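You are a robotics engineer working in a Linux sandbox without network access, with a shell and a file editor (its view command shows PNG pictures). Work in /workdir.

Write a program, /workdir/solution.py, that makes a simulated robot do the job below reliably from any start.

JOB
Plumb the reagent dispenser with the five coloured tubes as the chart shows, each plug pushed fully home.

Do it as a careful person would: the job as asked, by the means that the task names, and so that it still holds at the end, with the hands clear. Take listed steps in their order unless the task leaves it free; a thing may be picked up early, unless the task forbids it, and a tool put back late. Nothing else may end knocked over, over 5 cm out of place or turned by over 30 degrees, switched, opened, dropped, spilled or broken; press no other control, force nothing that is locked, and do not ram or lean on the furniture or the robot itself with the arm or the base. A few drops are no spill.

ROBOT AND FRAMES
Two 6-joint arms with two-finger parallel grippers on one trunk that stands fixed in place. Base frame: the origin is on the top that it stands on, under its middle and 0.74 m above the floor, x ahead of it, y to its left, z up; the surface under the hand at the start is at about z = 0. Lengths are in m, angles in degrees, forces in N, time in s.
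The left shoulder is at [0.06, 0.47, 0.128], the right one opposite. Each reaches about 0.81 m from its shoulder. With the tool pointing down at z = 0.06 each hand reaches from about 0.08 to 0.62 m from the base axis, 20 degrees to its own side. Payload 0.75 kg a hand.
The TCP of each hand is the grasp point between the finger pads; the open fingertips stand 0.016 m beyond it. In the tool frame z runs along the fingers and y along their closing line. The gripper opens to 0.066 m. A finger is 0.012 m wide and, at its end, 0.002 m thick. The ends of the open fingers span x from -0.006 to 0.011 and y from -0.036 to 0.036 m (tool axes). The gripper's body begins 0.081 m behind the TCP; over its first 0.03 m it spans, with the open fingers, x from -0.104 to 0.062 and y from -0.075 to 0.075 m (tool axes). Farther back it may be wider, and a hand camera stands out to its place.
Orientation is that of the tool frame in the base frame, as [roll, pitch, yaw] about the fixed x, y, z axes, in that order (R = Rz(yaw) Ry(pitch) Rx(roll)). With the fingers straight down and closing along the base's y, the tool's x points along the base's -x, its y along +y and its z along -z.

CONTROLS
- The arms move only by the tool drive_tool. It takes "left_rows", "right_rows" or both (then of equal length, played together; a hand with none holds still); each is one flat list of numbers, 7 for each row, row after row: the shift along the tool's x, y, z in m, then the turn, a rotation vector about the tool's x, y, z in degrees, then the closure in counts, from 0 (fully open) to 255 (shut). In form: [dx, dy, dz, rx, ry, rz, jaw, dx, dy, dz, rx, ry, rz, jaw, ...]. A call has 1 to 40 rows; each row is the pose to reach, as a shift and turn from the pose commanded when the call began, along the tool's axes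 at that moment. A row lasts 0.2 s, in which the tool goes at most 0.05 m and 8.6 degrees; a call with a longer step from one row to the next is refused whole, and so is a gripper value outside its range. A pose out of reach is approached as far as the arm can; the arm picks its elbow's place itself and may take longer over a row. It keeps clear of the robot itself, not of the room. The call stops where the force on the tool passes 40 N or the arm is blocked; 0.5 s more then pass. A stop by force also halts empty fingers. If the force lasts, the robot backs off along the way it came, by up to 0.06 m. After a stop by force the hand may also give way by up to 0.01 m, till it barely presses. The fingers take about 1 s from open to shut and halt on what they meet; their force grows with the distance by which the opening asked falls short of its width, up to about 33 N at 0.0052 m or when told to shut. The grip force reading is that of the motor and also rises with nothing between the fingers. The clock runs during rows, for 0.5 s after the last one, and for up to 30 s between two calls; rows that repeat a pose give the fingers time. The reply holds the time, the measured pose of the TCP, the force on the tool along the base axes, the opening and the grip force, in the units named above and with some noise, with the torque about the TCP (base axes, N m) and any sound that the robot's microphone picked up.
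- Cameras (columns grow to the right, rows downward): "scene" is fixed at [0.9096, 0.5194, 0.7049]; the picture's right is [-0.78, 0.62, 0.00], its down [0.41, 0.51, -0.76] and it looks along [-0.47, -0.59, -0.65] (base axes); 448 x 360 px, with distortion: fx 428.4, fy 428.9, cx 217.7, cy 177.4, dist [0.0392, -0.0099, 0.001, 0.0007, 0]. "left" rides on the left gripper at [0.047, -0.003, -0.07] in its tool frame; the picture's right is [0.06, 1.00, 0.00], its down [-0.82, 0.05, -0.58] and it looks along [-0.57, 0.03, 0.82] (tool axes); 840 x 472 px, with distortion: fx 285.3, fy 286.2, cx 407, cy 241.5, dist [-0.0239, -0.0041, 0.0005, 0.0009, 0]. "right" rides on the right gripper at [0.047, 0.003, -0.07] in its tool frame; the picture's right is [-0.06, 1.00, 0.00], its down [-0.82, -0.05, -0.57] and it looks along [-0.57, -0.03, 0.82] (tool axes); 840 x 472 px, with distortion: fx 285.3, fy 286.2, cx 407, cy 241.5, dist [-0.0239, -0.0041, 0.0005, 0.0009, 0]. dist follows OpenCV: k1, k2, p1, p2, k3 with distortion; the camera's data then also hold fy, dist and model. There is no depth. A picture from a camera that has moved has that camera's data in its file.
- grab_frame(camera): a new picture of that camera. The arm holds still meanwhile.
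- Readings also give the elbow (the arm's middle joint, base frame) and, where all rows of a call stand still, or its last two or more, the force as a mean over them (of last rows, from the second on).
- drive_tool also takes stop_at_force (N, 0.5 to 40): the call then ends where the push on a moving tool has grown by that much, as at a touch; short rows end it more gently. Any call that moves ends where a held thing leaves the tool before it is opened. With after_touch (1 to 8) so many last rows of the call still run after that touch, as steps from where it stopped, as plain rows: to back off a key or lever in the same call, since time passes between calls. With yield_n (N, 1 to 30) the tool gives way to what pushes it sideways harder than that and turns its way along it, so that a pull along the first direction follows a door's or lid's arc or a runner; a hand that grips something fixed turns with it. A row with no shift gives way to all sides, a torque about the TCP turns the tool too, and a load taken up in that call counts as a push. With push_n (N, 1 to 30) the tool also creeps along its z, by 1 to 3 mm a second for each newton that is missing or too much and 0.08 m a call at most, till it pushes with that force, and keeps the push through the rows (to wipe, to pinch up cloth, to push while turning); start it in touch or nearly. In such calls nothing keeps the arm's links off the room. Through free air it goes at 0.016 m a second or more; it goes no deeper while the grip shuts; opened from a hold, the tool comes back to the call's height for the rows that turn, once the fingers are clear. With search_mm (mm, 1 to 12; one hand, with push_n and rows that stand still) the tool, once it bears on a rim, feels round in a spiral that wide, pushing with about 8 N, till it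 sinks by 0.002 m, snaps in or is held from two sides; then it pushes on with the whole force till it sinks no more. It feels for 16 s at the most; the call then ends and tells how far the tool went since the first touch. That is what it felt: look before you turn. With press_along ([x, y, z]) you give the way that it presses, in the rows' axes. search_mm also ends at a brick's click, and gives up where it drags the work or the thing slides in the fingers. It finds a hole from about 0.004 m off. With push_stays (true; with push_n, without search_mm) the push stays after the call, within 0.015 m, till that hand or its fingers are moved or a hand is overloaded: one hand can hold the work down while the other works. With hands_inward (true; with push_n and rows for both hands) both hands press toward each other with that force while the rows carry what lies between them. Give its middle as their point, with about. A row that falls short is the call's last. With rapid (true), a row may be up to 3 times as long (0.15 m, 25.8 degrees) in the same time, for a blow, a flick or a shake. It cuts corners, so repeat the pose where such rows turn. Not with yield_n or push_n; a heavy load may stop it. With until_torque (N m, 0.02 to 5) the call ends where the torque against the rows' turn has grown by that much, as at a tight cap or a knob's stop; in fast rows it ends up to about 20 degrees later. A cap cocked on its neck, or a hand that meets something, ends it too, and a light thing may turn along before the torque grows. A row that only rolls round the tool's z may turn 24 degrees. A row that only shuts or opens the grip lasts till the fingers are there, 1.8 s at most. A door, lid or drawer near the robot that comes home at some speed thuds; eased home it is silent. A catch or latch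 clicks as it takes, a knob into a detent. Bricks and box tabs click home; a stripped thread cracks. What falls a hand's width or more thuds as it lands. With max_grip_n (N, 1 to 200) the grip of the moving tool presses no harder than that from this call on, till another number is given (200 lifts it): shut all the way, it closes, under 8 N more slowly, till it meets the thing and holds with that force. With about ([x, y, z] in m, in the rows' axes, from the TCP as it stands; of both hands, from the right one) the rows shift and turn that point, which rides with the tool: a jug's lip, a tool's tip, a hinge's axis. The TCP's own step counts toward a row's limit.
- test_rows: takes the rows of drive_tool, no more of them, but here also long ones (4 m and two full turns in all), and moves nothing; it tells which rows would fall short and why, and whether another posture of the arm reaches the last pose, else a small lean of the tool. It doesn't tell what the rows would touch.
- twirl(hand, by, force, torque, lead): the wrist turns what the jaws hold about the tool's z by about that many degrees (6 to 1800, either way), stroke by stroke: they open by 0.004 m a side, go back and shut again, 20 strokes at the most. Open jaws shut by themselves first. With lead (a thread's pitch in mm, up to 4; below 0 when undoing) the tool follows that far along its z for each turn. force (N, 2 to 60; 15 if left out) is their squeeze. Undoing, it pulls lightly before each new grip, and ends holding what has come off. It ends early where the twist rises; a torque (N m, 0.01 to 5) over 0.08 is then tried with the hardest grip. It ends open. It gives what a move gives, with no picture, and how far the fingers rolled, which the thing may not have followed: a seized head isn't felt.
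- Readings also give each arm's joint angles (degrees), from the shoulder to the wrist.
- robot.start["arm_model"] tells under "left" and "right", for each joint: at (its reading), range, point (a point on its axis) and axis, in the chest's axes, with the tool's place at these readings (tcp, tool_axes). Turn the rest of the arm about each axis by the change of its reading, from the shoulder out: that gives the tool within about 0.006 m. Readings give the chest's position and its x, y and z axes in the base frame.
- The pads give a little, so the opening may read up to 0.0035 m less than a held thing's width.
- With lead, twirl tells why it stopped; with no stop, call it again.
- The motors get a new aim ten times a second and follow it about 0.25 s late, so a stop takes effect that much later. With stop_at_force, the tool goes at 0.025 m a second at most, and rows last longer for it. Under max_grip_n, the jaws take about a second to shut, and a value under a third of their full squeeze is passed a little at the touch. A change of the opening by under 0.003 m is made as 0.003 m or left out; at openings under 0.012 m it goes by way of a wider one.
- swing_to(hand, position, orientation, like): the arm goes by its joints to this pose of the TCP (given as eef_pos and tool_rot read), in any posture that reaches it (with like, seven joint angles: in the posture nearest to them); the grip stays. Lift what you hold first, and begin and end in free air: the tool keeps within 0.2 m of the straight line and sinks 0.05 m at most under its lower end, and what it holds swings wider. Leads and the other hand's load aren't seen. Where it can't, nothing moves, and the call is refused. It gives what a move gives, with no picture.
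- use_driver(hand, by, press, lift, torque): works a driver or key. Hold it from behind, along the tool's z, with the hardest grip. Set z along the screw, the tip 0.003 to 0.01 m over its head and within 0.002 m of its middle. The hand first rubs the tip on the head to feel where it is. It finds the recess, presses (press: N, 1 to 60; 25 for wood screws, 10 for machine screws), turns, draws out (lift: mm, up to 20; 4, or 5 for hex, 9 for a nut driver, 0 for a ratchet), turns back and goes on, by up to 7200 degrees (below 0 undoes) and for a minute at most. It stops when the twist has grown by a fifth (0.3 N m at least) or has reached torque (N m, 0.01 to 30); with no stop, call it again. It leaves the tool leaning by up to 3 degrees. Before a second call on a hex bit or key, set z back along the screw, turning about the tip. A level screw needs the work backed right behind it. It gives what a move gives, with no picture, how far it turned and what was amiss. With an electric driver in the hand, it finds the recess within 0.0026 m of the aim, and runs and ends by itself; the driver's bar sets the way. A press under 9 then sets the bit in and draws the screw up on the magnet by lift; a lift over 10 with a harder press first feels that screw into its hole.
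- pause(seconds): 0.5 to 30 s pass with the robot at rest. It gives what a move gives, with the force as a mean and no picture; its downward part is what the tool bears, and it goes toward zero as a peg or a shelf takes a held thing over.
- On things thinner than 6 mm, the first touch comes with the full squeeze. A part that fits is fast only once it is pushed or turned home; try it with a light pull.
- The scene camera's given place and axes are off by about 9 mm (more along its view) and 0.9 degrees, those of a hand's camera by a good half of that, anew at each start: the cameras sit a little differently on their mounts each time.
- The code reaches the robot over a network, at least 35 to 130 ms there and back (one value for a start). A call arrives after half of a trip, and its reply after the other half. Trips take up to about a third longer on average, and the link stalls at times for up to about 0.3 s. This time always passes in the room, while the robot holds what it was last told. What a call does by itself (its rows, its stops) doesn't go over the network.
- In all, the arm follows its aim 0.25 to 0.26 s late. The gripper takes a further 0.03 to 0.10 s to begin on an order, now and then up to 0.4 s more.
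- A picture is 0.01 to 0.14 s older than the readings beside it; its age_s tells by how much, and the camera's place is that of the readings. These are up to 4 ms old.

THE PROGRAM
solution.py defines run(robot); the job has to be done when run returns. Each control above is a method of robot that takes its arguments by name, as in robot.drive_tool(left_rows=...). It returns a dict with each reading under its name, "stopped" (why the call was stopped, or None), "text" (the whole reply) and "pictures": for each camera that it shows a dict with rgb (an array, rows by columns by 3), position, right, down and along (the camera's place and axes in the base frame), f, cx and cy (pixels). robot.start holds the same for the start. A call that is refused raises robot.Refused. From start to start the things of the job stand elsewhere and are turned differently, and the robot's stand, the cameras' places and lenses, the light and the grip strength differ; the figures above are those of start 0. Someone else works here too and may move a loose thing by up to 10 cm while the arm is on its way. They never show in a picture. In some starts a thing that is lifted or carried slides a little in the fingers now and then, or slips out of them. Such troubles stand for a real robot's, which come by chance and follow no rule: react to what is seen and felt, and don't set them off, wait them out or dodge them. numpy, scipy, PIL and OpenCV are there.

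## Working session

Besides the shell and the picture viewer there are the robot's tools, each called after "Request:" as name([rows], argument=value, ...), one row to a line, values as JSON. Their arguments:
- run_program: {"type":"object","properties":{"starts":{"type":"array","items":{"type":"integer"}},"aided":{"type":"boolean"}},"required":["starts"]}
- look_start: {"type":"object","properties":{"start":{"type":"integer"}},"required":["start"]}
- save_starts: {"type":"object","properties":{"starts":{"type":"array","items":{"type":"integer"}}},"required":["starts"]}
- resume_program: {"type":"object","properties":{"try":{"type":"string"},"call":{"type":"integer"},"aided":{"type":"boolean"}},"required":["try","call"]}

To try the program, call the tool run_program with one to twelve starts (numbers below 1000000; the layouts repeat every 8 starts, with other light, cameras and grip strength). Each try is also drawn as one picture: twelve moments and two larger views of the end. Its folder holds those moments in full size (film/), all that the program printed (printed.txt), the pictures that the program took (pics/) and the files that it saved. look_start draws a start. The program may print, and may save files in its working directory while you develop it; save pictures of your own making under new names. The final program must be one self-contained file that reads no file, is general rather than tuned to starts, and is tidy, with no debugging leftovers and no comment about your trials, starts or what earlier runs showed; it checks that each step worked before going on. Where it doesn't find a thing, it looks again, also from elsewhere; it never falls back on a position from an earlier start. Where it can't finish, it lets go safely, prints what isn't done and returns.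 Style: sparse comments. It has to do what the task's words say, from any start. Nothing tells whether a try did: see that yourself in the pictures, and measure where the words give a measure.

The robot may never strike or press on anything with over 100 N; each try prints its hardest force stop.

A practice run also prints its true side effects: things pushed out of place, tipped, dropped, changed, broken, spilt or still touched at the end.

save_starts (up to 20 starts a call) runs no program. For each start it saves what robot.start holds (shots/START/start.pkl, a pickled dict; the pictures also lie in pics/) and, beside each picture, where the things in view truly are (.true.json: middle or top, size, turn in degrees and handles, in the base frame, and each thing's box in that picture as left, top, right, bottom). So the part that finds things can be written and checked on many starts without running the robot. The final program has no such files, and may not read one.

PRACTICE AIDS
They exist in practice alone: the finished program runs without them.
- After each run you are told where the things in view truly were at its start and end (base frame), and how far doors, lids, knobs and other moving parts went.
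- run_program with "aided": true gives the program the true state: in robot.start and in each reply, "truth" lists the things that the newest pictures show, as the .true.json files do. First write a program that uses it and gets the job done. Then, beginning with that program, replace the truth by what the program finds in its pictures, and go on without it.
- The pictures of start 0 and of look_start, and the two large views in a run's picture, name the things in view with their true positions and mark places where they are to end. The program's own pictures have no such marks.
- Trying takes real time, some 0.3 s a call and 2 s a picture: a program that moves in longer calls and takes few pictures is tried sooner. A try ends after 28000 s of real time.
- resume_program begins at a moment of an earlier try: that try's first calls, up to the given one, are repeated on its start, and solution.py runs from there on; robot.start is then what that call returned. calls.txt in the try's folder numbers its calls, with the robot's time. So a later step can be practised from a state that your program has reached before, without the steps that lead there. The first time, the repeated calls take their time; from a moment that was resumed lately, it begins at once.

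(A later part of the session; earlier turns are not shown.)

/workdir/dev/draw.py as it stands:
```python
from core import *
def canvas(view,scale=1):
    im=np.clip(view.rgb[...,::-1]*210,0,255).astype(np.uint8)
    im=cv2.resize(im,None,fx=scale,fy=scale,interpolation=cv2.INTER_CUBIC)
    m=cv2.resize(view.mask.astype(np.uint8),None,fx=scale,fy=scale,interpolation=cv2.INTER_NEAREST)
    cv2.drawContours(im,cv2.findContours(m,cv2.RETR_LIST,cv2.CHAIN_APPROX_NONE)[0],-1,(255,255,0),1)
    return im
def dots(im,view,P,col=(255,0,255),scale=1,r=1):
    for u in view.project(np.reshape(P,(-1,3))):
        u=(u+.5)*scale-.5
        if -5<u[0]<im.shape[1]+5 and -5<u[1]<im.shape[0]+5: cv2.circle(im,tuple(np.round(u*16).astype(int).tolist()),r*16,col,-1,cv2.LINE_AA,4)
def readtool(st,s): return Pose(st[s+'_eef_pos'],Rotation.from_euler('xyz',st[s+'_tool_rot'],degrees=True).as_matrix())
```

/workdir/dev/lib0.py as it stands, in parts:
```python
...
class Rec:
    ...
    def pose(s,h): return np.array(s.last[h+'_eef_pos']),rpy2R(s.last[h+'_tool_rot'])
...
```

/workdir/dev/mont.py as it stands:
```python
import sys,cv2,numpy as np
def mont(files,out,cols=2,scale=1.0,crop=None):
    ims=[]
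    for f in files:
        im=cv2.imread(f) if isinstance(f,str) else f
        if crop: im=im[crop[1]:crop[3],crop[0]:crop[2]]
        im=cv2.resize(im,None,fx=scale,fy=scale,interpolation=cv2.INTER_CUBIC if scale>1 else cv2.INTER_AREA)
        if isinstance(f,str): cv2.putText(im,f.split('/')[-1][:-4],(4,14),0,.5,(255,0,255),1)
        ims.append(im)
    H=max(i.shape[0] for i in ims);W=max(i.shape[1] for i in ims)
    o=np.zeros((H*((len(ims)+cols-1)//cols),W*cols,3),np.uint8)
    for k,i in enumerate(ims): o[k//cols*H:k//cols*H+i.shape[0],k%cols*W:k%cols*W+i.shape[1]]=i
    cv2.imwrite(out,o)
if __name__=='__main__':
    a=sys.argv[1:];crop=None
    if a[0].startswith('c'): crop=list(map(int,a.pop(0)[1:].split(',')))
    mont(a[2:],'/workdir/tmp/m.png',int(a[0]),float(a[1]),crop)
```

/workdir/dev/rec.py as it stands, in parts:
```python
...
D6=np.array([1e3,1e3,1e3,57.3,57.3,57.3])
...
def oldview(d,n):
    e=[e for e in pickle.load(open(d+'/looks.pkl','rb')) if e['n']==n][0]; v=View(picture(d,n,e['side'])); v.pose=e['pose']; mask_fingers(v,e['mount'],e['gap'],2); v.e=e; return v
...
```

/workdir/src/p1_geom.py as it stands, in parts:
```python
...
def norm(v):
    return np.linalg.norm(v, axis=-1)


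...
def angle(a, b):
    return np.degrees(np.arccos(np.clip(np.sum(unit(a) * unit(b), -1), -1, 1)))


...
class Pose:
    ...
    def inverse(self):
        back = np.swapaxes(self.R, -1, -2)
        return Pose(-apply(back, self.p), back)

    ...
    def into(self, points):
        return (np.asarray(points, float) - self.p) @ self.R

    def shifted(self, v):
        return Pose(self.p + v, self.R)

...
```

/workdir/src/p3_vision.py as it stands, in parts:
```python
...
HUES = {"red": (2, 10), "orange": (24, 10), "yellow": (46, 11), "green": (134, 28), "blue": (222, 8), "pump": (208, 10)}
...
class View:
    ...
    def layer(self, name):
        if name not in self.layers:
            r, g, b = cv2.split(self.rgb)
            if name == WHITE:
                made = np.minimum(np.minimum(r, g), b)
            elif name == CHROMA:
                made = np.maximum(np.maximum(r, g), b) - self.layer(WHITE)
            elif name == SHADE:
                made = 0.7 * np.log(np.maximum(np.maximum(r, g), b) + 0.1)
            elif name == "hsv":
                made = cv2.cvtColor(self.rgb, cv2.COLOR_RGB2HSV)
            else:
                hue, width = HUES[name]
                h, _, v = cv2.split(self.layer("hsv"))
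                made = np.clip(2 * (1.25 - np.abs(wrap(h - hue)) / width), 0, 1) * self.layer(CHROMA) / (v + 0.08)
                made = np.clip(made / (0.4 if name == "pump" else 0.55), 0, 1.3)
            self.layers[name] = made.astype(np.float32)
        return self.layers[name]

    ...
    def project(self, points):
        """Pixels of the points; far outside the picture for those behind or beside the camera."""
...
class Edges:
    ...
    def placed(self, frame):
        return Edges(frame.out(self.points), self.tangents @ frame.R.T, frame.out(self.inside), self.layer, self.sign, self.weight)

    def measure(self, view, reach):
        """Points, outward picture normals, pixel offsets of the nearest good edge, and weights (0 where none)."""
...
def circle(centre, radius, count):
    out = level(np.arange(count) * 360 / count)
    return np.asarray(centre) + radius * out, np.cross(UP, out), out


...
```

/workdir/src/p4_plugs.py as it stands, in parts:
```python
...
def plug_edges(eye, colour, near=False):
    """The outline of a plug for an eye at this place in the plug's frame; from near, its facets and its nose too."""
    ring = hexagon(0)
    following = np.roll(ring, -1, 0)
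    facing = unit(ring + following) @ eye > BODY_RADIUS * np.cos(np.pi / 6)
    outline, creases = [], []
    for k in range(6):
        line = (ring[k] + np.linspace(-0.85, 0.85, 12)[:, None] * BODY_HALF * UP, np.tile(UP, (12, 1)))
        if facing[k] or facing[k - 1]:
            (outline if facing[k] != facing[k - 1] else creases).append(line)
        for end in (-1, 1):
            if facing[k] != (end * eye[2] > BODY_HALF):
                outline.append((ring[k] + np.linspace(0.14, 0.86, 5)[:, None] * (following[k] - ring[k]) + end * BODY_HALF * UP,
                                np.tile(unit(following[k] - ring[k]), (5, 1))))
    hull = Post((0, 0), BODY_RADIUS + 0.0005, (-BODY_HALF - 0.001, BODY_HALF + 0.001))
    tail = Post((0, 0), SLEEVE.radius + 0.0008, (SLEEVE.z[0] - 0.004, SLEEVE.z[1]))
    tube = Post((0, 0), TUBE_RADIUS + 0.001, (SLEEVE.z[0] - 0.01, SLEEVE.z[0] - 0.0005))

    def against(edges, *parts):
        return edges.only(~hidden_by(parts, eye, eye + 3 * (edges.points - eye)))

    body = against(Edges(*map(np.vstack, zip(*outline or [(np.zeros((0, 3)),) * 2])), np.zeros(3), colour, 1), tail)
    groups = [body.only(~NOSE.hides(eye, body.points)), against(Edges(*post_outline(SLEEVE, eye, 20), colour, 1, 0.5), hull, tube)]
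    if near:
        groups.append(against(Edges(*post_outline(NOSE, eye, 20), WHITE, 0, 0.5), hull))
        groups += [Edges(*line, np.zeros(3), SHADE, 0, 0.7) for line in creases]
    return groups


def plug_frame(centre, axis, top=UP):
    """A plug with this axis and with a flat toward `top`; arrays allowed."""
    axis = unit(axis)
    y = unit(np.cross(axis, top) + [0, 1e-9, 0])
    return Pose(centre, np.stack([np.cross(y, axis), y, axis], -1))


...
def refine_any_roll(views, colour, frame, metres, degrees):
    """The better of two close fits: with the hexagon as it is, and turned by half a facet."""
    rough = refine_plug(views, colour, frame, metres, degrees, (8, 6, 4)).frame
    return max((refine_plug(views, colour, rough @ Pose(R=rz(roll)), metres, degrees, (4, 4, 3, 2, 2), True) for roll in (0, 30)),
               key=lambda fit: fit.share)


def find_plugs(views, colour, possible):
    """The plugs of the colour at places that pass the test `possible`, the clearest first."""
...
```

Request:
run_program(starts=[3], aided=true)

```text
start 3: the program ran to its end; ended at 92 s after 56 calls; force stops 0; side effects: plumb orange tube a is still touched; plumb orange tube b is still touched; picture: runs/018_start3/film.png
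truly, at the start (base frame, m): red tube middle [0.484, -0.176, 0.003]; red plug middle [0.508, -0.055, 0.007], turned -81.0 degrees; red plug middle [0.472, -0.053, 0.007], turned -81.0 degrees; yellow tube middle [0.495, 0.207, 0.003]; yellow plug middle [0.494, 0.086, 0.007], turned -153.0 degrees; yellow plug middle [0.461, 0.099, 0.007], turned -173.0 degrees; blue tube middle [0.544, 0.256, 0.003]; blue plug middle [0.559, 0.169, 0.007], turned -88.0 degrees; blue plug middle [0.523, 0.17, 0.007], turned -88.0 degrees; green tube middle [0.566, 0.011, 0.003]; green plug middle [0.582, -0.072, 0.007], turned -90.0 degrees; green plug middle [0.546, -0.07, 0.007], turned -81.0 degrees; orange tube middle [0.564, -0.338, 0.003]; orange plug middle [0.567, -0.25, 0.007], turned -74.0 degrees; orange plug middle [0.532, -0.256, 0.007], turned -77.0 degrees; tubing chart middle [0.188, 0.148, 0.133], turned 89.0 degrees
truly, at the end (base frame, m): red tube middle [0.484, -0.176, 0.003]; red plug middle [0.508, -0.055, 0.007], turned -81.0 degrees; red plug middle [0.472, -0.053, 0.007], turned -81.0 degrees; yellow tube middle [0.495, 0.207, 0.003]; yellow plug middle [0.494, 0.086, 0.007], turned -153.0 degrees; yellow plug middle [0.461, 0.099, 0.007], turned -173.0 degrees; blue tube middle [0.544, 0.256, 0.003]; blue plug middle [0.559, 0.169, 0.007], turned -88.0 degrees; green tube middle [0.566, 0.012, 0.003]; green plug middle [0.581, -0.071, 0.007], turned -92.0 degrees; green plug middle [0.545, -0.069, 0.007], turned -46.0 degrees; orange tube middle [0.487, 0.075, 0.18]; orange plug middle [0.516, 0.058, 0.038], turned -93.0 degrees; orange plug middle [0.523, 0.115, 0.311], turned -119.0 degrees; rinse bottle middle [0.375, -0.157, 0.064], turned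 90.0 degrees; dye bottle middle [0.375, -0.225, 0.064], turned 90.0 degrees
calls 29 A2B3C1TNTe
[('blue', [('l', 'valve 1'), ('r', 'bottle C')]), ('red', [('l', 'valve 2'), ('r', 'bottle A')]), ('yellow', [('l', 'valve 3'), ('r', 'bottle B')]), ('orange', [('l', 'nozzle'), ('r', 'pump OUT')]), ('green', [('l', 'valve OUT'), ('r', 'pump IN')])] 0.17736482620239258
 follow 13 [-0.8 -0.3  0.1 -1.3  1.9 -0.6] tilt 90
 follow 14 [ 0.4  0.2  0.1 -0.2  0.1  0.3] tilt 90
 held right 15 gap 0.0146 pad [-0.8 -0.2 -1.7] lean 51.9 chg [ 0.1  0.2  0.3  0.2 -0.9 -0.3] 0.68
calls 40
 hanging orange want [0.12  0.06  0.075] at [0.142 0.054 0.036] held [0.149 0.113 0.311] [0.39 0.66 0.64] tilt 12 2
 follow 18 [-0.6  0.9  1.6 -3.4 -0.7 -2.1] tilt 13
 follow 19 [-0.4  0.2  0.1 -2.1  0.4  0.5] tilt 13
 held left 20 gap 0.0145 pad [-2.9  0.1  1.7] lean 48.4 chg [ 0.5 -0.1 -3.1  1.2 -4.6  1.9] 0.61
calls 55
```

View /workdir/runs/018_start3/m.png

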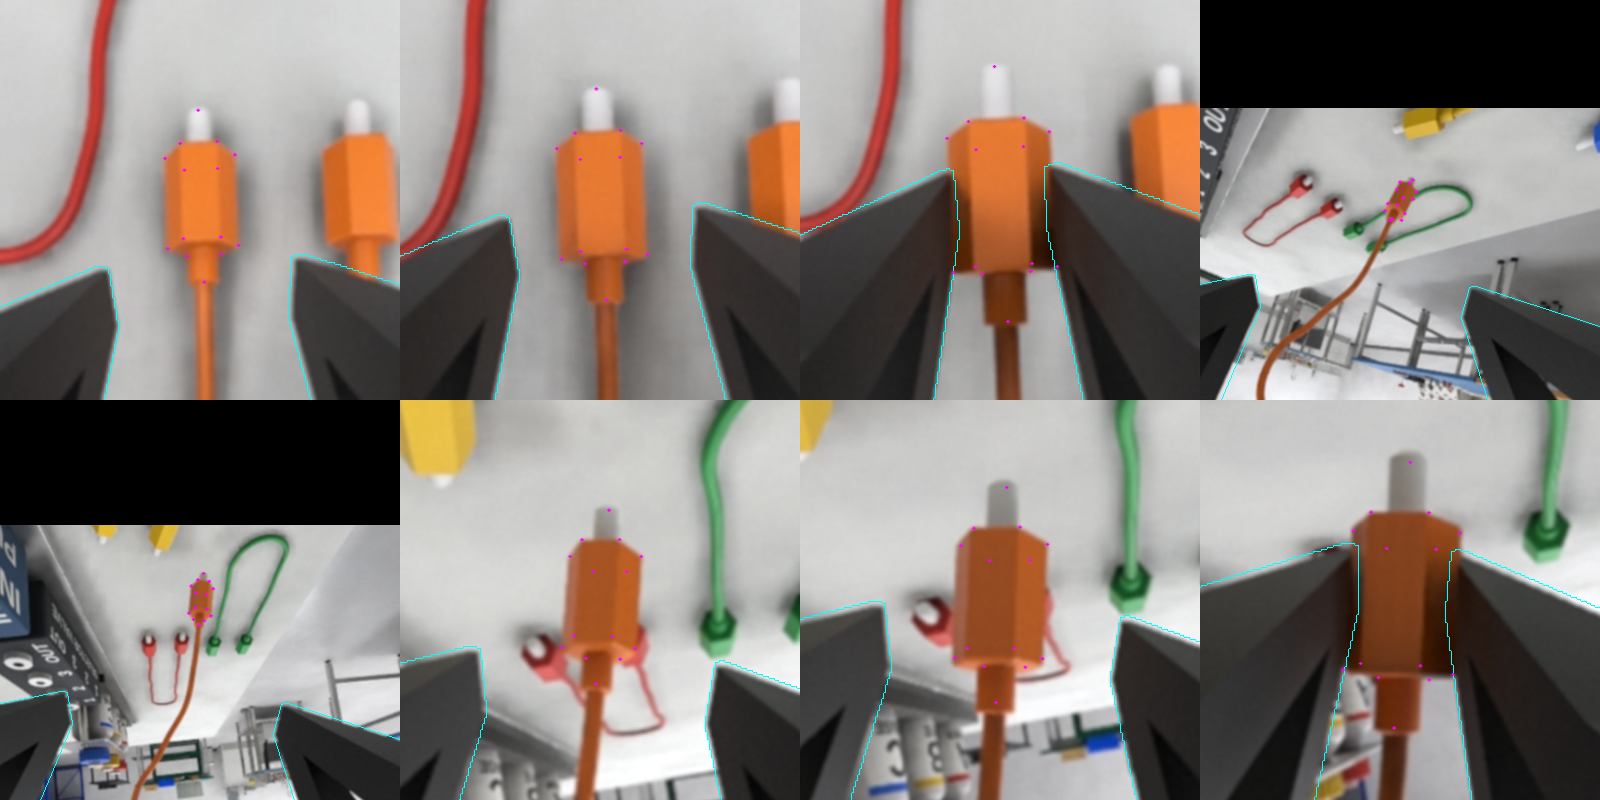

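View /workdir/runs/018_start3/film.png

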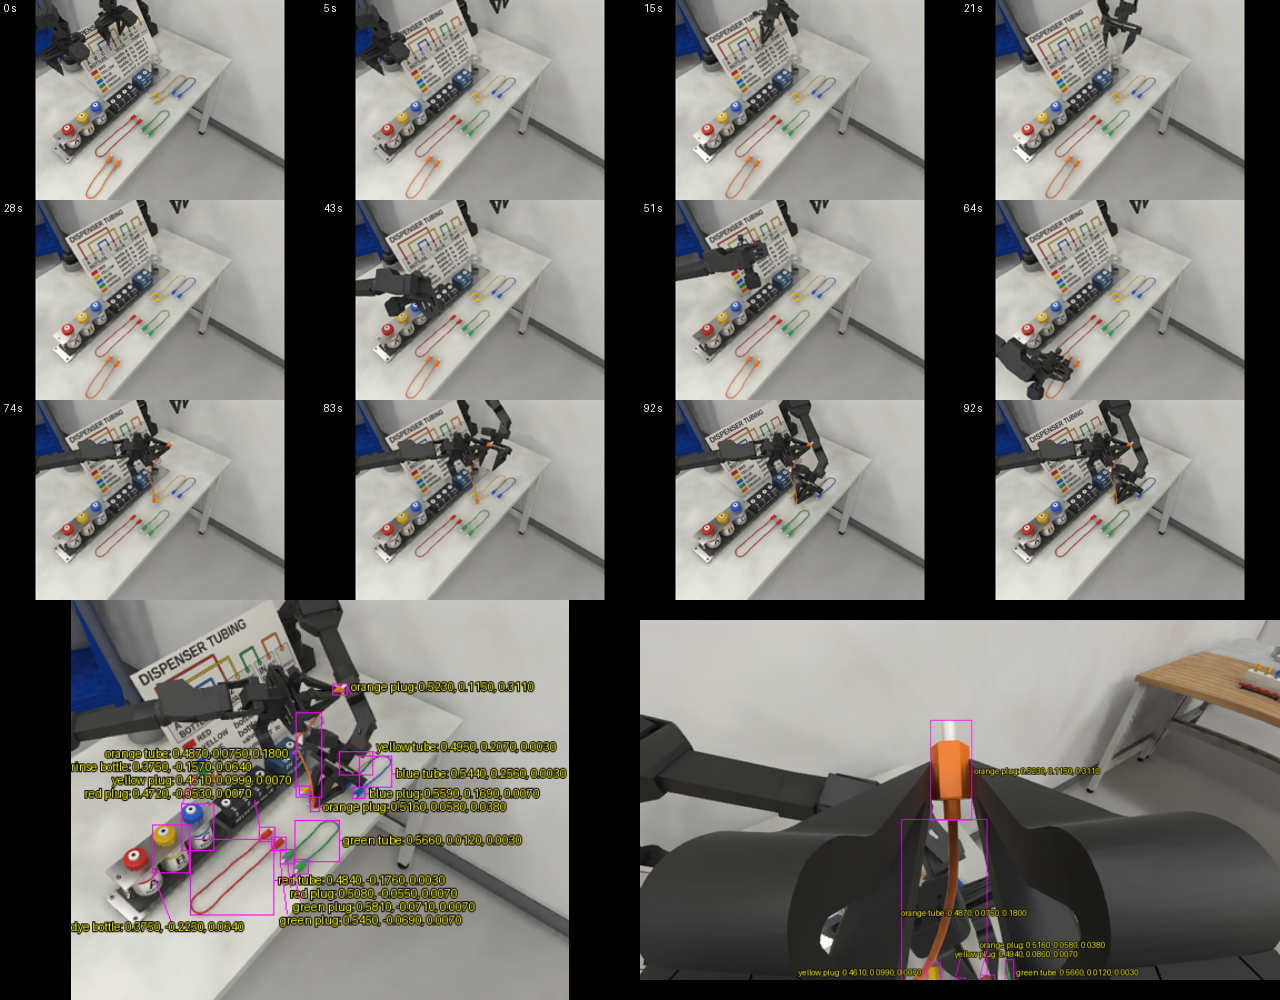

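```bash
cd /workdir/dev; cat > t10.py <<'E'
from rec import *
d='../runs/018_start3'; V={n:oldview(d,n) for n in (13,14,15,16,17,18,19,20)}
def tr(v): return [(np.array(t['centre'])-[.375,0,0],t['yaw'],t['tilt']) for t in v.e['truth'] if t['name']=='orange plug']
def show(tag,f): a=f.frame.R[:,2]; print(tag,(f.frame.p*1e3).round(1),a.round(3),'tilt',angle(a,-UP).round(1),f.found,round(f.share,2),'sd',(np.sqrt(np.diag(np.linalg.inv(f.info+np.eye(6))))*D6*.3).round(2))
p=find_plugs([V[16],V[17]],'orange',lambda p:norm(p[:2]-[.12,.06])<.1)[0]
print(p.frame.p,p.axis)
for n in (16,17,18,19,20):
    print(tr(V[n])); f=refine_any_roll([V[n]],'orange',p.frame,.005,(10,10,20)); show(n,f)
    f=refine_any_roll([V[n]],'orange',f.frame,.005,(10,10,20)); show(n,f)
p=find_plugs([V[13]],'orange',on_bench); p=min(p,key=lambda q:norm(q.frame.p-[.157,-.256,0]))
for n in (13,14,15):
    print(tr(V[n])); f=refine_any_roll([V[n]],'orange',p.frame.shifted((n==15)*(.02*UP-.02*(V[15].pose@V[15].e['mount'].inverse()).R[:,2])),.005,(10,10,20)); show(n,f)
E
python t10.py
```

```text
[0.1418 0.0541 0.0359] [ 0.2056  0.0265 -0.9783]
[(array([0.139, 0.058, 0.038]), -94.0, 12), (array([0.148, 0.114, 0.312]), -119.0, 131)]
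16 [141.3  54.4  35.8] [ 0.23  -0.05  -0.972] tilt 13.6 74 0.86 sd [0.54 0.85 0.73 0.69 0.42 0.59]
16 [141.2  54.6  35.9] [ 0.231 -0.052 -0.971] tilt 13.7 74 0.86 sd [0.54 0.85 0.73 0.68 0.41 0.59]
[(array([0.14 , 0.058, 0.038]), -93.0, 12), (array([0.148, 0.115, 0.312]), -119.0, 131)]
17 [141.7  54.3  36.4] [ 0.214 -0.063 -0.975] tilt 12.9 73 0.83 sd [0.16 0.82 0.59 0.73 0.28 1.08]
17 [141.7  54.6  36.5] [ 0.213 -0.067 -0.975] tilt 12.9 73 0.83 sd [0.16 0.82 0.59 0.71 0.28 1.08]
[(array([0.141, 0.058, 0.038]), -93.0, 12), (array([0.148, 0.115, 0.311]), -119.0, 131)]
18 [141.5  58.5  39.7] [ 0.184 -0.13  -0.974] tilt 13.0 64 0.69 sd [0.05 0.3  0.14 0.53 0.26 0.69]
18 [141.5  58.6  39.7] [ 0.184 -0.131 -0.974] tilt 13.0 64 0.69 sd [0.05 0.3  0.14 0.53 0.26 0.7 ]
[(array([0.141, 0.058, 0.038]), -93.0, 12), (array([0.148, 0.115, 0.311]), -119.0, 131)]
19 [141.1  59.3  39.5] [ 0.178 -0.128 -0.976] tilt 12.7 77 0.8 sd [0.04 0.16 0.06 0.41 0.21 0.42]
19 [141.1  59.3  39.5] [ 0.178 -0.128 -0.976] tilt 12.7 77 0.8 sd [0.04 0.16 0.06 0.41 0.21 0.42]
[(array([0.141, 0.058, 0.038]), -93.0, 12), (array([0.148, 0.115, 0.311]), -119.0, 131)]
20 [139.9  50.7  37.4] [ 0.202 -0.086 -0.976] tilt 12.7 41 0.51 sd [0.07 0.33 0.11 0.44 0.2  0.46]
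20 [141.   58.2  39.9] [ 0.204 -0.158 -0.966] tilt 14.9 50 0.62 sd [0.04 0.14 0.04 0.33 0.19 0.41]
[(array([ 0.192, -0.25 ,  0.007]), -74.0, 90), (array([ 0.157, -0.256,  0.007]), -77.0, 90)]
13 [ 155.9 -258.7   10.8] [-0.174  0.978 -0.113] tilt 83.5 68 0.73 sd [0.04 0.12 0.3  0.91 0.68 0.2 ]
[(array([ 0.192, -0.25 ,  0.007]), -74.0, 90), (array([ 0.157, -0.256,  0.007]), -77.0, 90)]
14 [ 156.1 -258.2   10.4] [-0.175  0.982 -0.074] tilt 85.8 70 0.72 sd [0.02 0.07 0.18 0.79 0.52 0.19]
[(array([ 0.192, -0.251,  0.007]), 8.0, 90), (array([ 0.159, -0.269,  0.04 ]), 27.0, 90)]
15 [ 158.2 -270.1   40.5] [-0.183  0.983 -0.028] tilt 88.4 54 0.66 sd [0.03 0.04 0.16 0.66 0.4  0.19]
```

```bash
cd /workdir; python - <<'E'
def sub(f,a,b,n=1):
    s=open(f).read(); assert s.count(a)>=1,(f,a); open(f,'w').write(s.replace(a,b,n))
sub('src/p3_vision.py','''            elif name == "hsv":''','''            elif name.endswith("tint"):
                made = self.rgb @ (1.5 * np.sqrt(2 / 3) * np.cos(np.radians(HUES[name.split()[0]][0] - np.array([0, 120, 240]))))
            elif name == "hsv":''')
sub('src/p4_plugs.py','''    def against(''','''    layer = f"{colour} tint" if near else colour

    def against(''')
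sub('src/p4_plugs.py','np.zeros(3), colour, 1), tail)','np.zeros(3), layer, 1), tail)')
sub('src/p4_plugs.py','eye, 20), colour, 1, 0.5)','eye, 20), layer, 1, 0.5)')
E
cd dev; python t10.py | grep -v array; cat > t11.py <<'E'
from rec import *
d='../runs/018_start3'; ims=[]
for n,P,ax in ((14,[.156,-.2565,.007],[-.175,.982,0]),(15,[.158,-.270,.04],[-.18,.98,0]),(19,[.141,.058,.038],[.18,-.12,-.97]),(20,[.141,.058,.039],[.2,-.12,-.97])):
    v=oldview(d,n); f=refine_any_roll([v],'orange',plug_frame(np.array(P),np.array(ax),v.pose.p-P),.005,(10,10,20)).frame; S=5; im=canvas(v,S)
    for g in plug_edges(f.into(v.pose.p),'orange',True):
        p,nn,o,w=g.placed(f).measure(v,2); uv=v.project(p)
        for u,m,oo,ww in zip(uv,nn,o,w):
            a=((u+.5)*S-.5).round().astype(int); b=((u+m*oo+.5)*S-.5).round().astype(int); cv2.circle(im,tuple(a.tolist()),1,(255,0,255),-1)
            if ww>.1: cv2.circle(im,tuple(b.tolist()),2,(0,255,0),-1)
    u=(v.project(f.p)*S).astype(int); ims.append(im[u[1]-400:u[1]+400,u[0]-200:u[0]+200])
mont.mont(ims,'../tmp/m.png',4,1)
E
python t11.py
```

```text
[0.1418 0.0541 0.0359] [ 0.2056  0.0265 -0.9783]
16 [141.   55.2  36.3] [ 0.234 -0.047 -0.971] tilt 13.8 60 0.8 sd [0.51 0.77 0.67 0.71 0.39 1.08]
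16 [140.8  55.4  36.5] [ 0.236 -0.051 -0.971] tilt 13.9 60 0.8 sd [0.51 0.77 0.67 0.7  0.38 1.07]
17 [141.4  55.8  37.4] [ 0.218 -0.066 -0.974] tilt 13.2 71 0.81 sd [0.16 0.81 0.58 0.78 0.28 1.07]
17 [141.3  56.3  37.7] [ 0.218 -0.075 -0.973] tilt 13.3 71 0.81 sd [0.15 0.81 0.58 0.74 0.28 1.07]
18 [141.5  58.7  39.7] [ 0.184 -0.139 -0.973] tilt 13.3 56 0.6 sd [0.05 0.32 0.16 0.55 0.29 0.75]
18 [141.5  58.7  39.7] [ 0.183 -0.14  -0.973] tilt 13.3 56 0.6 sd [0.05 0.32 0.16 0.55 0.29 0.74]
19 [141.1  59.8  39.6] [ 0.183 -0.128 -0.975] tilt 12.9 69 0.73 sd [0.04 0.18 0.07 0.45 0.24 0.43]
19 [141.1  59.8  39.6] [ 0.183 -0.129 -0.975] tilt 13.0 69 0.73 sd [0.04 0.18 0.07 0.45 0.24 0.43]
20 [141.2  59.   40.2] [ 0.193 -0.163 -0.968] tilt 14.6 50 0.64 sd [0.05 0.16 0.05 0.35 0.21 0.41]
20 [141.2  59.4  40.3] [ 0.193 -0.17  -0.966] tilt 14.9 50 0.64 sd [0.04 0.14 0.04 0.35 0.21 0.41]
13 [ 155.6 -257.8    8.3] [-0.173  0.981 -0.086] tilt 85.1 69 0.73 sd [0.03 0.1  0.26 0.86 0.7  0.21]
14 [ 156.  -257.6    8.6] [-0.169  0.985 -0.037] tilt 87.9 79 0.78 sd [0.02 0.05 0.15 0.64 0.53 0.17]
15 [ 158.2 -270.4   41.2] [-0.166  0.985 -0.056] tilt 86.8 64 0.77 sd [0.04 0.04 0.14 0.55 0.4  0.25]
```

View /workdir/tmp/m.png

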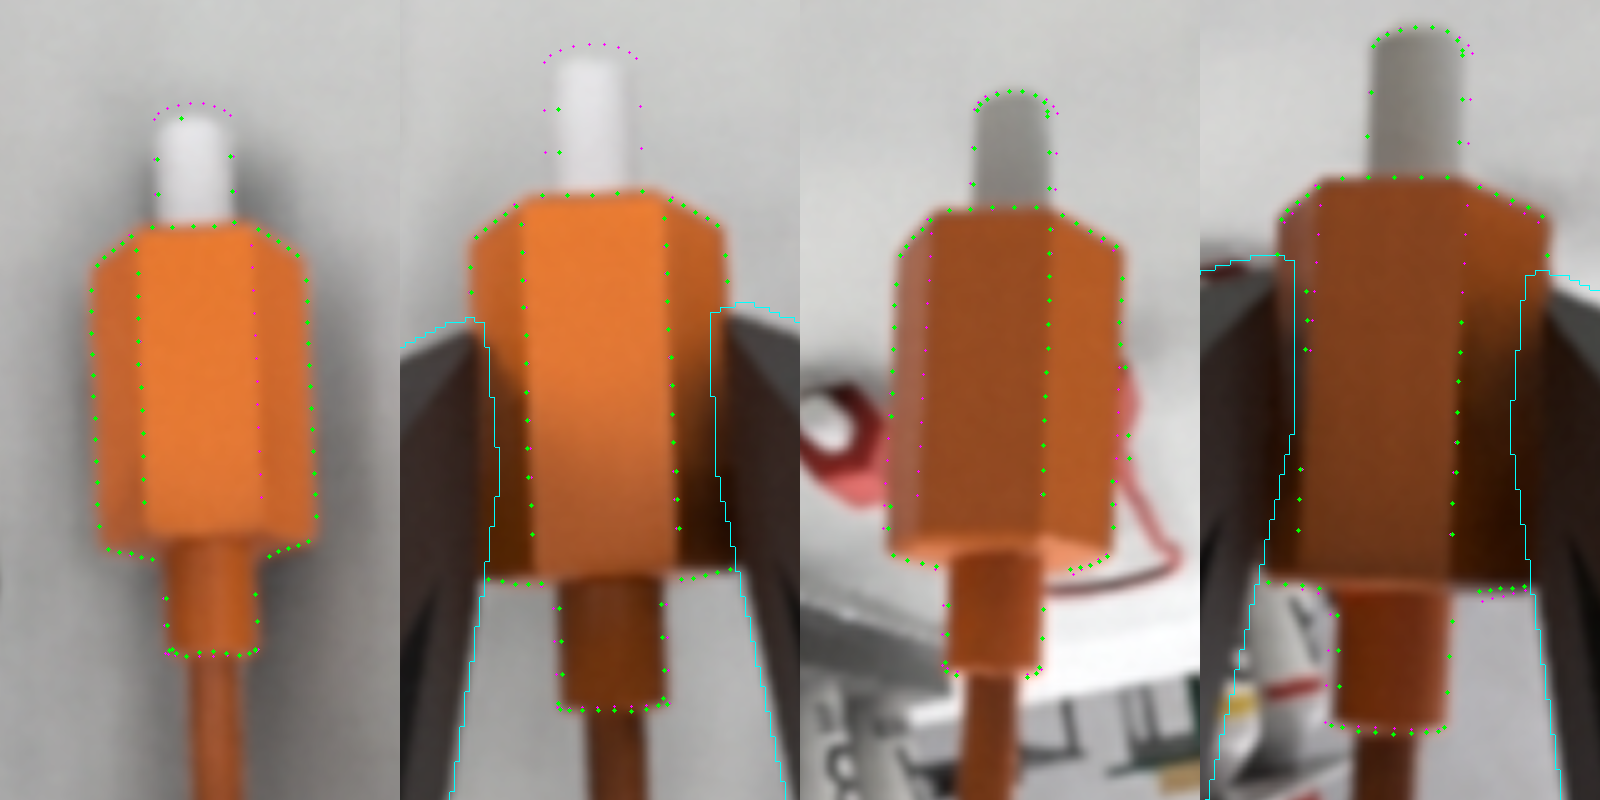

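```bash
cd /workdir; ls; wc -l src/*.py dev/*.py; ls runs | tail -20
```

```text
dev
pics
runs
shots
solution.py
src
start0
tmp
   284 src/p1_geom.py
    34 src/p2_model.py
   381 src/p3_vision.py
   168 src/p4_plugs.py
   197 src/p5_arm.py
   119 src/p6_room.py
   109 src/p7_survey.py
   218 src/p8_job.py
    21 dev/ba0.py
    70 dev/ba1.py
    78 dev/ba2.py
    25 dev/cam.py
    28 dev/ch1.py
    36 dev/collect.py
     4 dev/core.py
    12 dev/draw.py
     7 dev/e1.py
    17 dev/e2.py
    18 dev/e3.py
    20 dev/e4.py
    22 dev/e5.py
     9 dev/e6.py
     5 dev/e7.py
    27 dev/e8.py
    24 dev/fr2.py
    21 dev/fs.py
    43 dev/fs2.py
    21 dev/ke.py
    21 dev/ke2.py
    49 dev/kin.py
    63 dev/lab.py
    18 dev/lay.py
    29 dev/lib0.py
    17 dev/mont.py
    14 dev/plot.py
    22 dev/reach.py
    39 dev/rec.py
    15 dev/t1.py
    12 dev/t10.py
    11 dev/t11.py
    13 dev/t2.py
    15 dev/t3.py
    19 dev/t4.py
    16 dev/t5.py
    12 dev/t6.py
     5 dev/t7.py
    31 dev/t8.py
     8 dev/t9.py
  2447 total
002_start2
003_start9
004_start1
004_start9
005_start9
007_start2
007_start7
007_start9
008_start1
009_start1
010_start1
011_start1
012_start1
013_start1
014_start1
015_start1
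016_start1
017_start1
017_start3
018_start3
```

```bash
cd /workdir; cat src/p1_geom.py src/p2_model.py
```

```text
"""Plumbs the reagent dispenser: five tubes, ten plugs, each pushed home and checked by eye."""
import copy
import itertools

import cv2
import numpy as np
from scipy import ndimage
from scipy.optimize import least_squares
from scipy.spatial.distance import cdist
from scipy.spatial.transform import Rotation

UP = np.array([0.0, 0.0, 1.0])
SIDES = ("left", "right")


# ---------------------------------------------------------------- geometry

def unit(v):
    v = np.asarray(v, float)
    return v / np.maximum(np.linalg.norm(v, axis=-1, keepdims=True), 1e-12)


def norm(v):
    return np.linalg.norm(v, axis=-1)


def turn(vector):
    return Rotation.from_rotvec(vector).as_matrix()


def turn_vector(matrix):
    return Rotation.from_matrix(matrix).as_rotvec()


def about(axis, degrees):
    a = np.radians(degrees)
    i, j = (axis + 1) % 3, (axis + 2) % 3
    m = np.zeros(np.shape(a) + (3, 3))
    m[..., axis, axis] = 1
    m[..., i, i] = m[..., j, j] = np.cos(a)
    m[..., j, i] = np.sin(a)
    m[..., i, j] = -np.sin(a)
    return m


def rx(degrees):
    return about(0, degrees)


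def ry(degrees):
    return about(1, degrees)


def rz(degrees):
    return about(2, degrees)


def apply(matrix, v):
    return np.einsum("...ij,...j->...i", matrix, v)


def heading(v):
    return np.degrees(np.arctan2(v[..., 1], v[..., 0]))


def level(degrees):
    return rz(degrees)[..., 0]


def wrap(degrees):
    return (degrees + 180) % 360 - 180


def angle(a, b):
    return np.degrees(np.arccos(np.clip(np.sum(unit(a) * unit(b), -1), -1, 1)))


def orthonormal(matrix):
    u, _, v = np.linalg.svd(matrix)
    return u @ v


def grid(**ranges):
    mesh = np.meshgrid(*ranges.values(), indexing="ij")
    return {name: m.ravel().astype(float) for name, m in zip(ranges, mesh)}


def dense(corners, step):
    """The corners with even steps of at most this size between them."""
    return np.concatenate([corners[:1]] + [np.linspace(a, b, int(np.abs(b - a).max() / step) + 2)[1:] for a, b in zip(corners, corners[1:])])


class Pose:
    """A rigid frame, or an array of them."""

    def __init__(self, p=(0, 0, 0), R=np.eye(3)):
        self.p, self.R = np.asarray(p, float), np.asarray(R, float)

    def __matmul__(self, other):
        return Pose(self.p + apply(self.R, other.p), self.R @ other.R)

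    def __getitem__(self, index):
        return Pose(self.p[index], self.R[index])

    def inverse(self):
        back = np.swapaxes(self.R, -1, -2)
        return Pose(-apply(back, self.p), back)

    def out(self, points):
        return self.p + np.asarray(points, float) @ self.R.T

    def into(self, points):
        return (np.asarray(points, float) - self.p) @ self.R

    def shifted(self, v):
        return Pose(self.p + v, self.R)

    def back(self, metres):
        return Pose(self.p - metres * self.R[..., 2], self.R)

    def nudged(self, step):
        return Pose(self.p + step[:3], turn(step[3:6]) @ self.R)

    def step_to(self, other):
        return np.r_[other.p - self.p, turn_vector(other.R @ self.R.T)]

    def line_to(self, other, shift=0.01, degrees=3.0):
        step = self.step_to(other)
        count = int(np.ceil(max(norm(step[:3]) / shift, np.degrees(norm(step[3:])) / degrees, 1)))
        part = np.arange(1, count + 1)[:, None] / count
        return Pose(self.p + part * step[:3], turn(part * step[3:]) @ self.R)


class Box:
    def __init__(self, x, y, z, frame=Pose()):
        self.lo, self.hi = np.array([x, y, z], float).T
        self.frame = frame

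    def placed(self, frame):
        return Box(*zip(self.lo, self.hi), frame @ self.frame)

    def distance(self, points):
        d = np.abs(self.frame.into(points) - (self.lo + self.hi) / 2) - (self.hi - self.lo) / 2
        return norm(np.maximum(d, 0)) + np.minimum(d.max(-1), 0)

    def hides(self, eye, points):
        o = self.frame.into(eye)
        d = self.frame.into(points) - o
        d = np.where(np.abs(d) < 1e-9, 1e-9, d)
        a, b = (self.lo + 5e-4 - o) / d, (self.hi - 5e-4 - o) / d
        near, far = np.minimum(a, b).max(-1), np.maximum(a, b).min(-1)
        return (near < far) & (near < 1) & (far > 0)


class Post:
    """A cylinder along the z axis of its frame."""

    def __init__(self, xy, radius, z, frame=Pose()):
        self.xy, self.radius, self.z, self.frame = np.array(xy, float), radius, np.array(z, float), frame

    def placed(self, frame):
        return Post(self.xy, self.radius, self.z, frame @ self.frame)

    def distance(self, points):
        p = self.frame.into(points)
        side = norm(p[..., :2] - self.xy) - self.radius
        end = np.maximum(self.z[0] - p[..., 2], p[..., 2] - self.z[1])
        return np.hypot(np.maximum(side, 0), np.maximum(end, 0)) + np.minimum(np.maximum(side, end), 0)

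    def hides(self, eye, points):
        o = self.frame.into(eye)
        d = self.frame.into(points) - o
        off = o[:2] - self.xy
        a = np.maximum(np.sum(d[..., :2] ** 2, -1), 1e-12)
        b = d[..., :2] @ off
        disc = b * b - a * (off @ off - (self.radius - 3e-4) ** 2)
        root = np.sqrt(np.maximum(disc, 0))
        dz = np.where(np.abs(d[..., 2]) < 1e-9, 1e-9, d[..., 2])
        t0, t1 = (self.z[0] + 3e-4 - o[2]) / dz, (self.z[1] - 3e-4 - o[2]) / dz
        near = np.maximum((-b - root) / a, np.minimum(t0, t1))
        far = np.minimum((-b + root) / a, np.maximum(t0, t1))
        return (disc > 0) & (near < far) & (near < 1) & (far > 0)


def distance_to(solids, points):
    d = np.full(np.shape(points)[:-1], 1.0)
    for solid in solids:
        d = np.minimum(d, solid.distance(points))
    return d


def hidden_by(solids, eye, points):
    hidden = np.zeros(np.shape(points)[:-1], bool)
    for solid in solids:
        hidden |= solid.hides(eye, points)
    return hidden


# ---------------------------------------------------------------- arm geometry

UPPER_ARM = np.array([0.0596, 0.0, 0.3])
FOREARM = 0.3
HAND = 0.2
REAL_JOINTS = [0, 1, 3, 4, 5, 6]
FULL_GAP = 0.066


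class Chain:
    """Kinematics of one arm, for arrays of postures; only the wrist-bent-down branch is used."""

    def __init__(self, start, side):
        model = start["arm_model"][side]
        self.sign = np.sign(model["axis"][0][2])
        self.shoulder = Pose(np.array(model["point"][1]) + start["chest position"])
        self.offsets = np.zeros(6)
        self.low, self.high = np.array(model["range"])[REAL_JOINTS].T + [[4.0], [-4.0]]
        self.low[2], self.low[4] = 20.0, 10.0

    def changed(self, shoulder, offsets):
        other = copy.copy(self)
        other.shoulder, other.offsets = shoulder, offsets
        return other

    def links(self, q):
        q = q + self.offsets
        upper = self.shoulder.R @ rz(self.sign * q[..., 0]) @ ry(q[..., 1])
        fore = upper @ ry(q[..., 2])
        R = fore @ rz(self.sign * q[..., 3]) @ ry(q[..., 4]) @ rz(self.sign * q[..., 5])
        elbow = self.shoulder.p + upper @ UPPER_ARM
        wrist = elbow + FOREARM * fore[..., 2]
        return upper, elbow, wrist, Pose(wrist + HAND * R[..., 2], R)

    def tool(self, q):
        return self.links(q)[-1]

    def solve(self, pose):
        """Joint angles for the pose(s); NaN where out of reach."""
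        pose = self.shoulder.inverse() @ pose
        w = pose.p - HAND * pose.R[..., 2]
        upper = norm(UPPER_ARM)
        crank = np.degrees(np.arctan2(UPPER_ARM[0], UPPER_ARM[2]))
        cosine = (np.sum(w * w, -1) - upper ** 2 - FOREARM ** 2) / (2 * upper * FOREARM)
        bend = np.arccos(np.where(np.abs(cosine) < 1, cosine, np.nan))
        lean = np.arctan2(norm(w[..., :2]), w[..., 2]) - np.arctan2(FOREARM * np.sin(bend), upper + FOREARM * np.cos(bend))
        lean, bend = np.degrees(lean) - crank, np.degrees(bend) + crank
        m = np.swapaxes(rz(heading(w)) @ ry(lean + bend), -1, -2) @ pose.R
        return np.stack([self.sign * heading(w), lean, bend,
                         self.sign * np.degrees(np.arctan2(m[..., 1, 2], m[..., 0, 2])),
                         np.degrees(np.arccos(np.clip(m[..., 2, 2], -1, 1))),
                         self.sign * np.degrees(np.arctan2(m[..., 2, 1], -m[..., 2, 0]))], -1) - self.offsets

    def slack(self, q):
        """Degrees to the nearest joint limit."""
        return np.nan_to_num(np.minimum(q - self.low, self.high - q).min(-1), nan=-180.0)

    def spheres(self, q, gap):
        """Centres and radii of spheres that cover the arm, without the fingertips."""
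        upper, elbow, wrist, tool = self.links(q)
        hand, radii = hand_spheres(gap)
        hand = tool.p[..., None, :] + hand @ np.swapaxes(tool.R, -1, -2)
        fore = wrist[..., None, :] + np.linspace(0, 1, 9)[:, None] * (elbow - wrist)[..., None, :]
        rod = self.shoulder.p + np.linspace(0.12, 0.3, 6)[:, None] * upper[..., None, :, 2]
        return np.concatenate([hand, fore, rod], -2), np.r_[radii, [0.04] * 7, 0.05, 0.055, [0.03] * 5, 0.045]

    def slop(self, q):
        """Where the joints come to rest beyond their aim: the sag, and the half width of the friction's dead band."""
        tool = self.tool(q)
        lever = norm((tool.p - 0.1 * tool.R[..., 2] - self.shoulder.p)[..., None, :2])
        sag = np.array([0, 0, 0.53, 0, 0.1, 0]) + lever * [0, 2.15, 0, 0, 0, 0]
        return sag, np.array([0.27, 0, 0.42, 0.17, 0.12, 0.28]) + lever * [0, 1.35, 0, 0, 0, 0]


def hand_spheres(gap):
    parts = []
    for s in (-1, 1):
        for x, y, z, r in ((0.006, 0.008, -0.012, 0.008), (0.009, 0.012, -0.027, 0.011),
                           (0.014, 0.016, -0.043, 0.012), (0.012, 0.016, -0.06, 0.013)):
            parts += [(t * x, s * (gap / 2 + y), z, r) for t in (-1, 1)]
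        parts += [(t * 0.016, s * y, -0.084, 0.013) for t in (-1, 1) for y in (0.012, 0.039, 0.066)]
        parts += [(x, s * 0.015, z, 0.015) for x, z in ((-0.092, -0.107), (-0.07, -0.118))]
    parts += [(0.048, 0, -0.081, 0.014), (-0.045, 0, -0.125, 0.015)]
    parts += [(0, 0, z, 0.036) for z in (-0.115, -0.145, -0.172)]
    parts = np.array(parts)
    return parts[:, :3], parts[:, 3]


# ---------------------------------------------------------------- the things, in their own frames

# Dispenser frame: on the table under the row of ports, x to its front, y from the bottles to the nozzle.
PORTS = {"bottle A": (-0.293, 0.119), "bottle B": (-0.225, 0.119), "bottle C": (-0.157, 0.119),
         "valve 1": (-0.072, 0.060), "valve 2": (-0.036, 0.060), "valve 3": (0.0, 0.060), "valve OUT": (0.036, 0.060),
         "pump IN": (0.102, 0.072), "pump OUT": (0.142, 0.072), "nozzle": (0.222, 0.106)}
COLLAR_RADIUS, COLLAR_HEIGHT, BORE_RADIUS = 0.0095, 0.0055, 0.0033
CAP_RADIUS, CAP_Z = 0.0204, (0.098, 0.1125)
PLATE = Box((-0.045, 0.045), (-0.36, 0.284), (0, 0.005))
VALVE = Box((-0.0305, 0.0305), (-0.0925, 0.056), (0.005, 0.053))
PUMP = Box((-0.0303, 0.0303), (0.08, 0.1643), (0.005, 0.0652))
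RACK = Box((-0.03, 0.03), (-0.338, -0.112), (0.005, 0.097))
NOZZLE_HEAD = Box((-0.037, 0.021), (0.202, 0.242), (0.085, 0.1))
NOZZLE_STAND = Box((-0.037, 0.018), (0.206, 0.238), (0.005, 0.085))
CAPS = [Post((0, y), CAP_RADIUS, CAP_Z) for name, (y, _) in PORTS.items() if name.startswith("bottle")]
COLLARS = [Post((0, y), COLLAR_RADIUS, (z - COLLAR_HEIGHT, z)) for y, z in PORTS.values()]
DISPENSER = [PLATE, VALVE, PUMP, RACK, NOZZLE_HEAD, NOZZLE_STAND] + CAPS + COLLARS
BENCH = Box((-0.15, 0.4), (-0.6, 0.6), (-0.1, 0.3))
MAST = Post((0, 0), 0.05, (0, 1.0))

# Chart frame: on the table under the middle of the board's front edge; the print is placed across and up the board.
COLOURS = ("red", "yellow", "blue", "green", "orange")
CHART_FACE = Pose(R=ry(-30))
CHART = [Box((-0.012, 0), (-0.21, 0.21), (0, 0.305), CHART_FACE), Box((-0.195, -0.12), (-0.21, 0.21), (0, 0.2))]
KEY_ACROSS, KEY_UP = -0.176, (0.121, 0.0975, 0.074, 0.0505, 0.027)
DOTS_ACROSS, DOTS_UP = np.array([-0.1765, -0.1345, -0.0925, -0.046, -0.0125, 0.021, 0.0545, 0.097, 0.131, 0.1795]), 0.191

# Plug frame: in the middle of the hexagonal body, z toward the nose, y through two corners of the hexagon.
BODY_HALF, BODY_RADIUS, BODY_FLAT = 0.0105, 0.008, 0.007
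NOSE = Post((0, 0), 0.003, (BODY_HALF, 0.0215))
SLEEVE = Post((0, 0), 0.0034, (-0.0185, -BODY_HALF))
TUBE_RADIUS = 0.002
```

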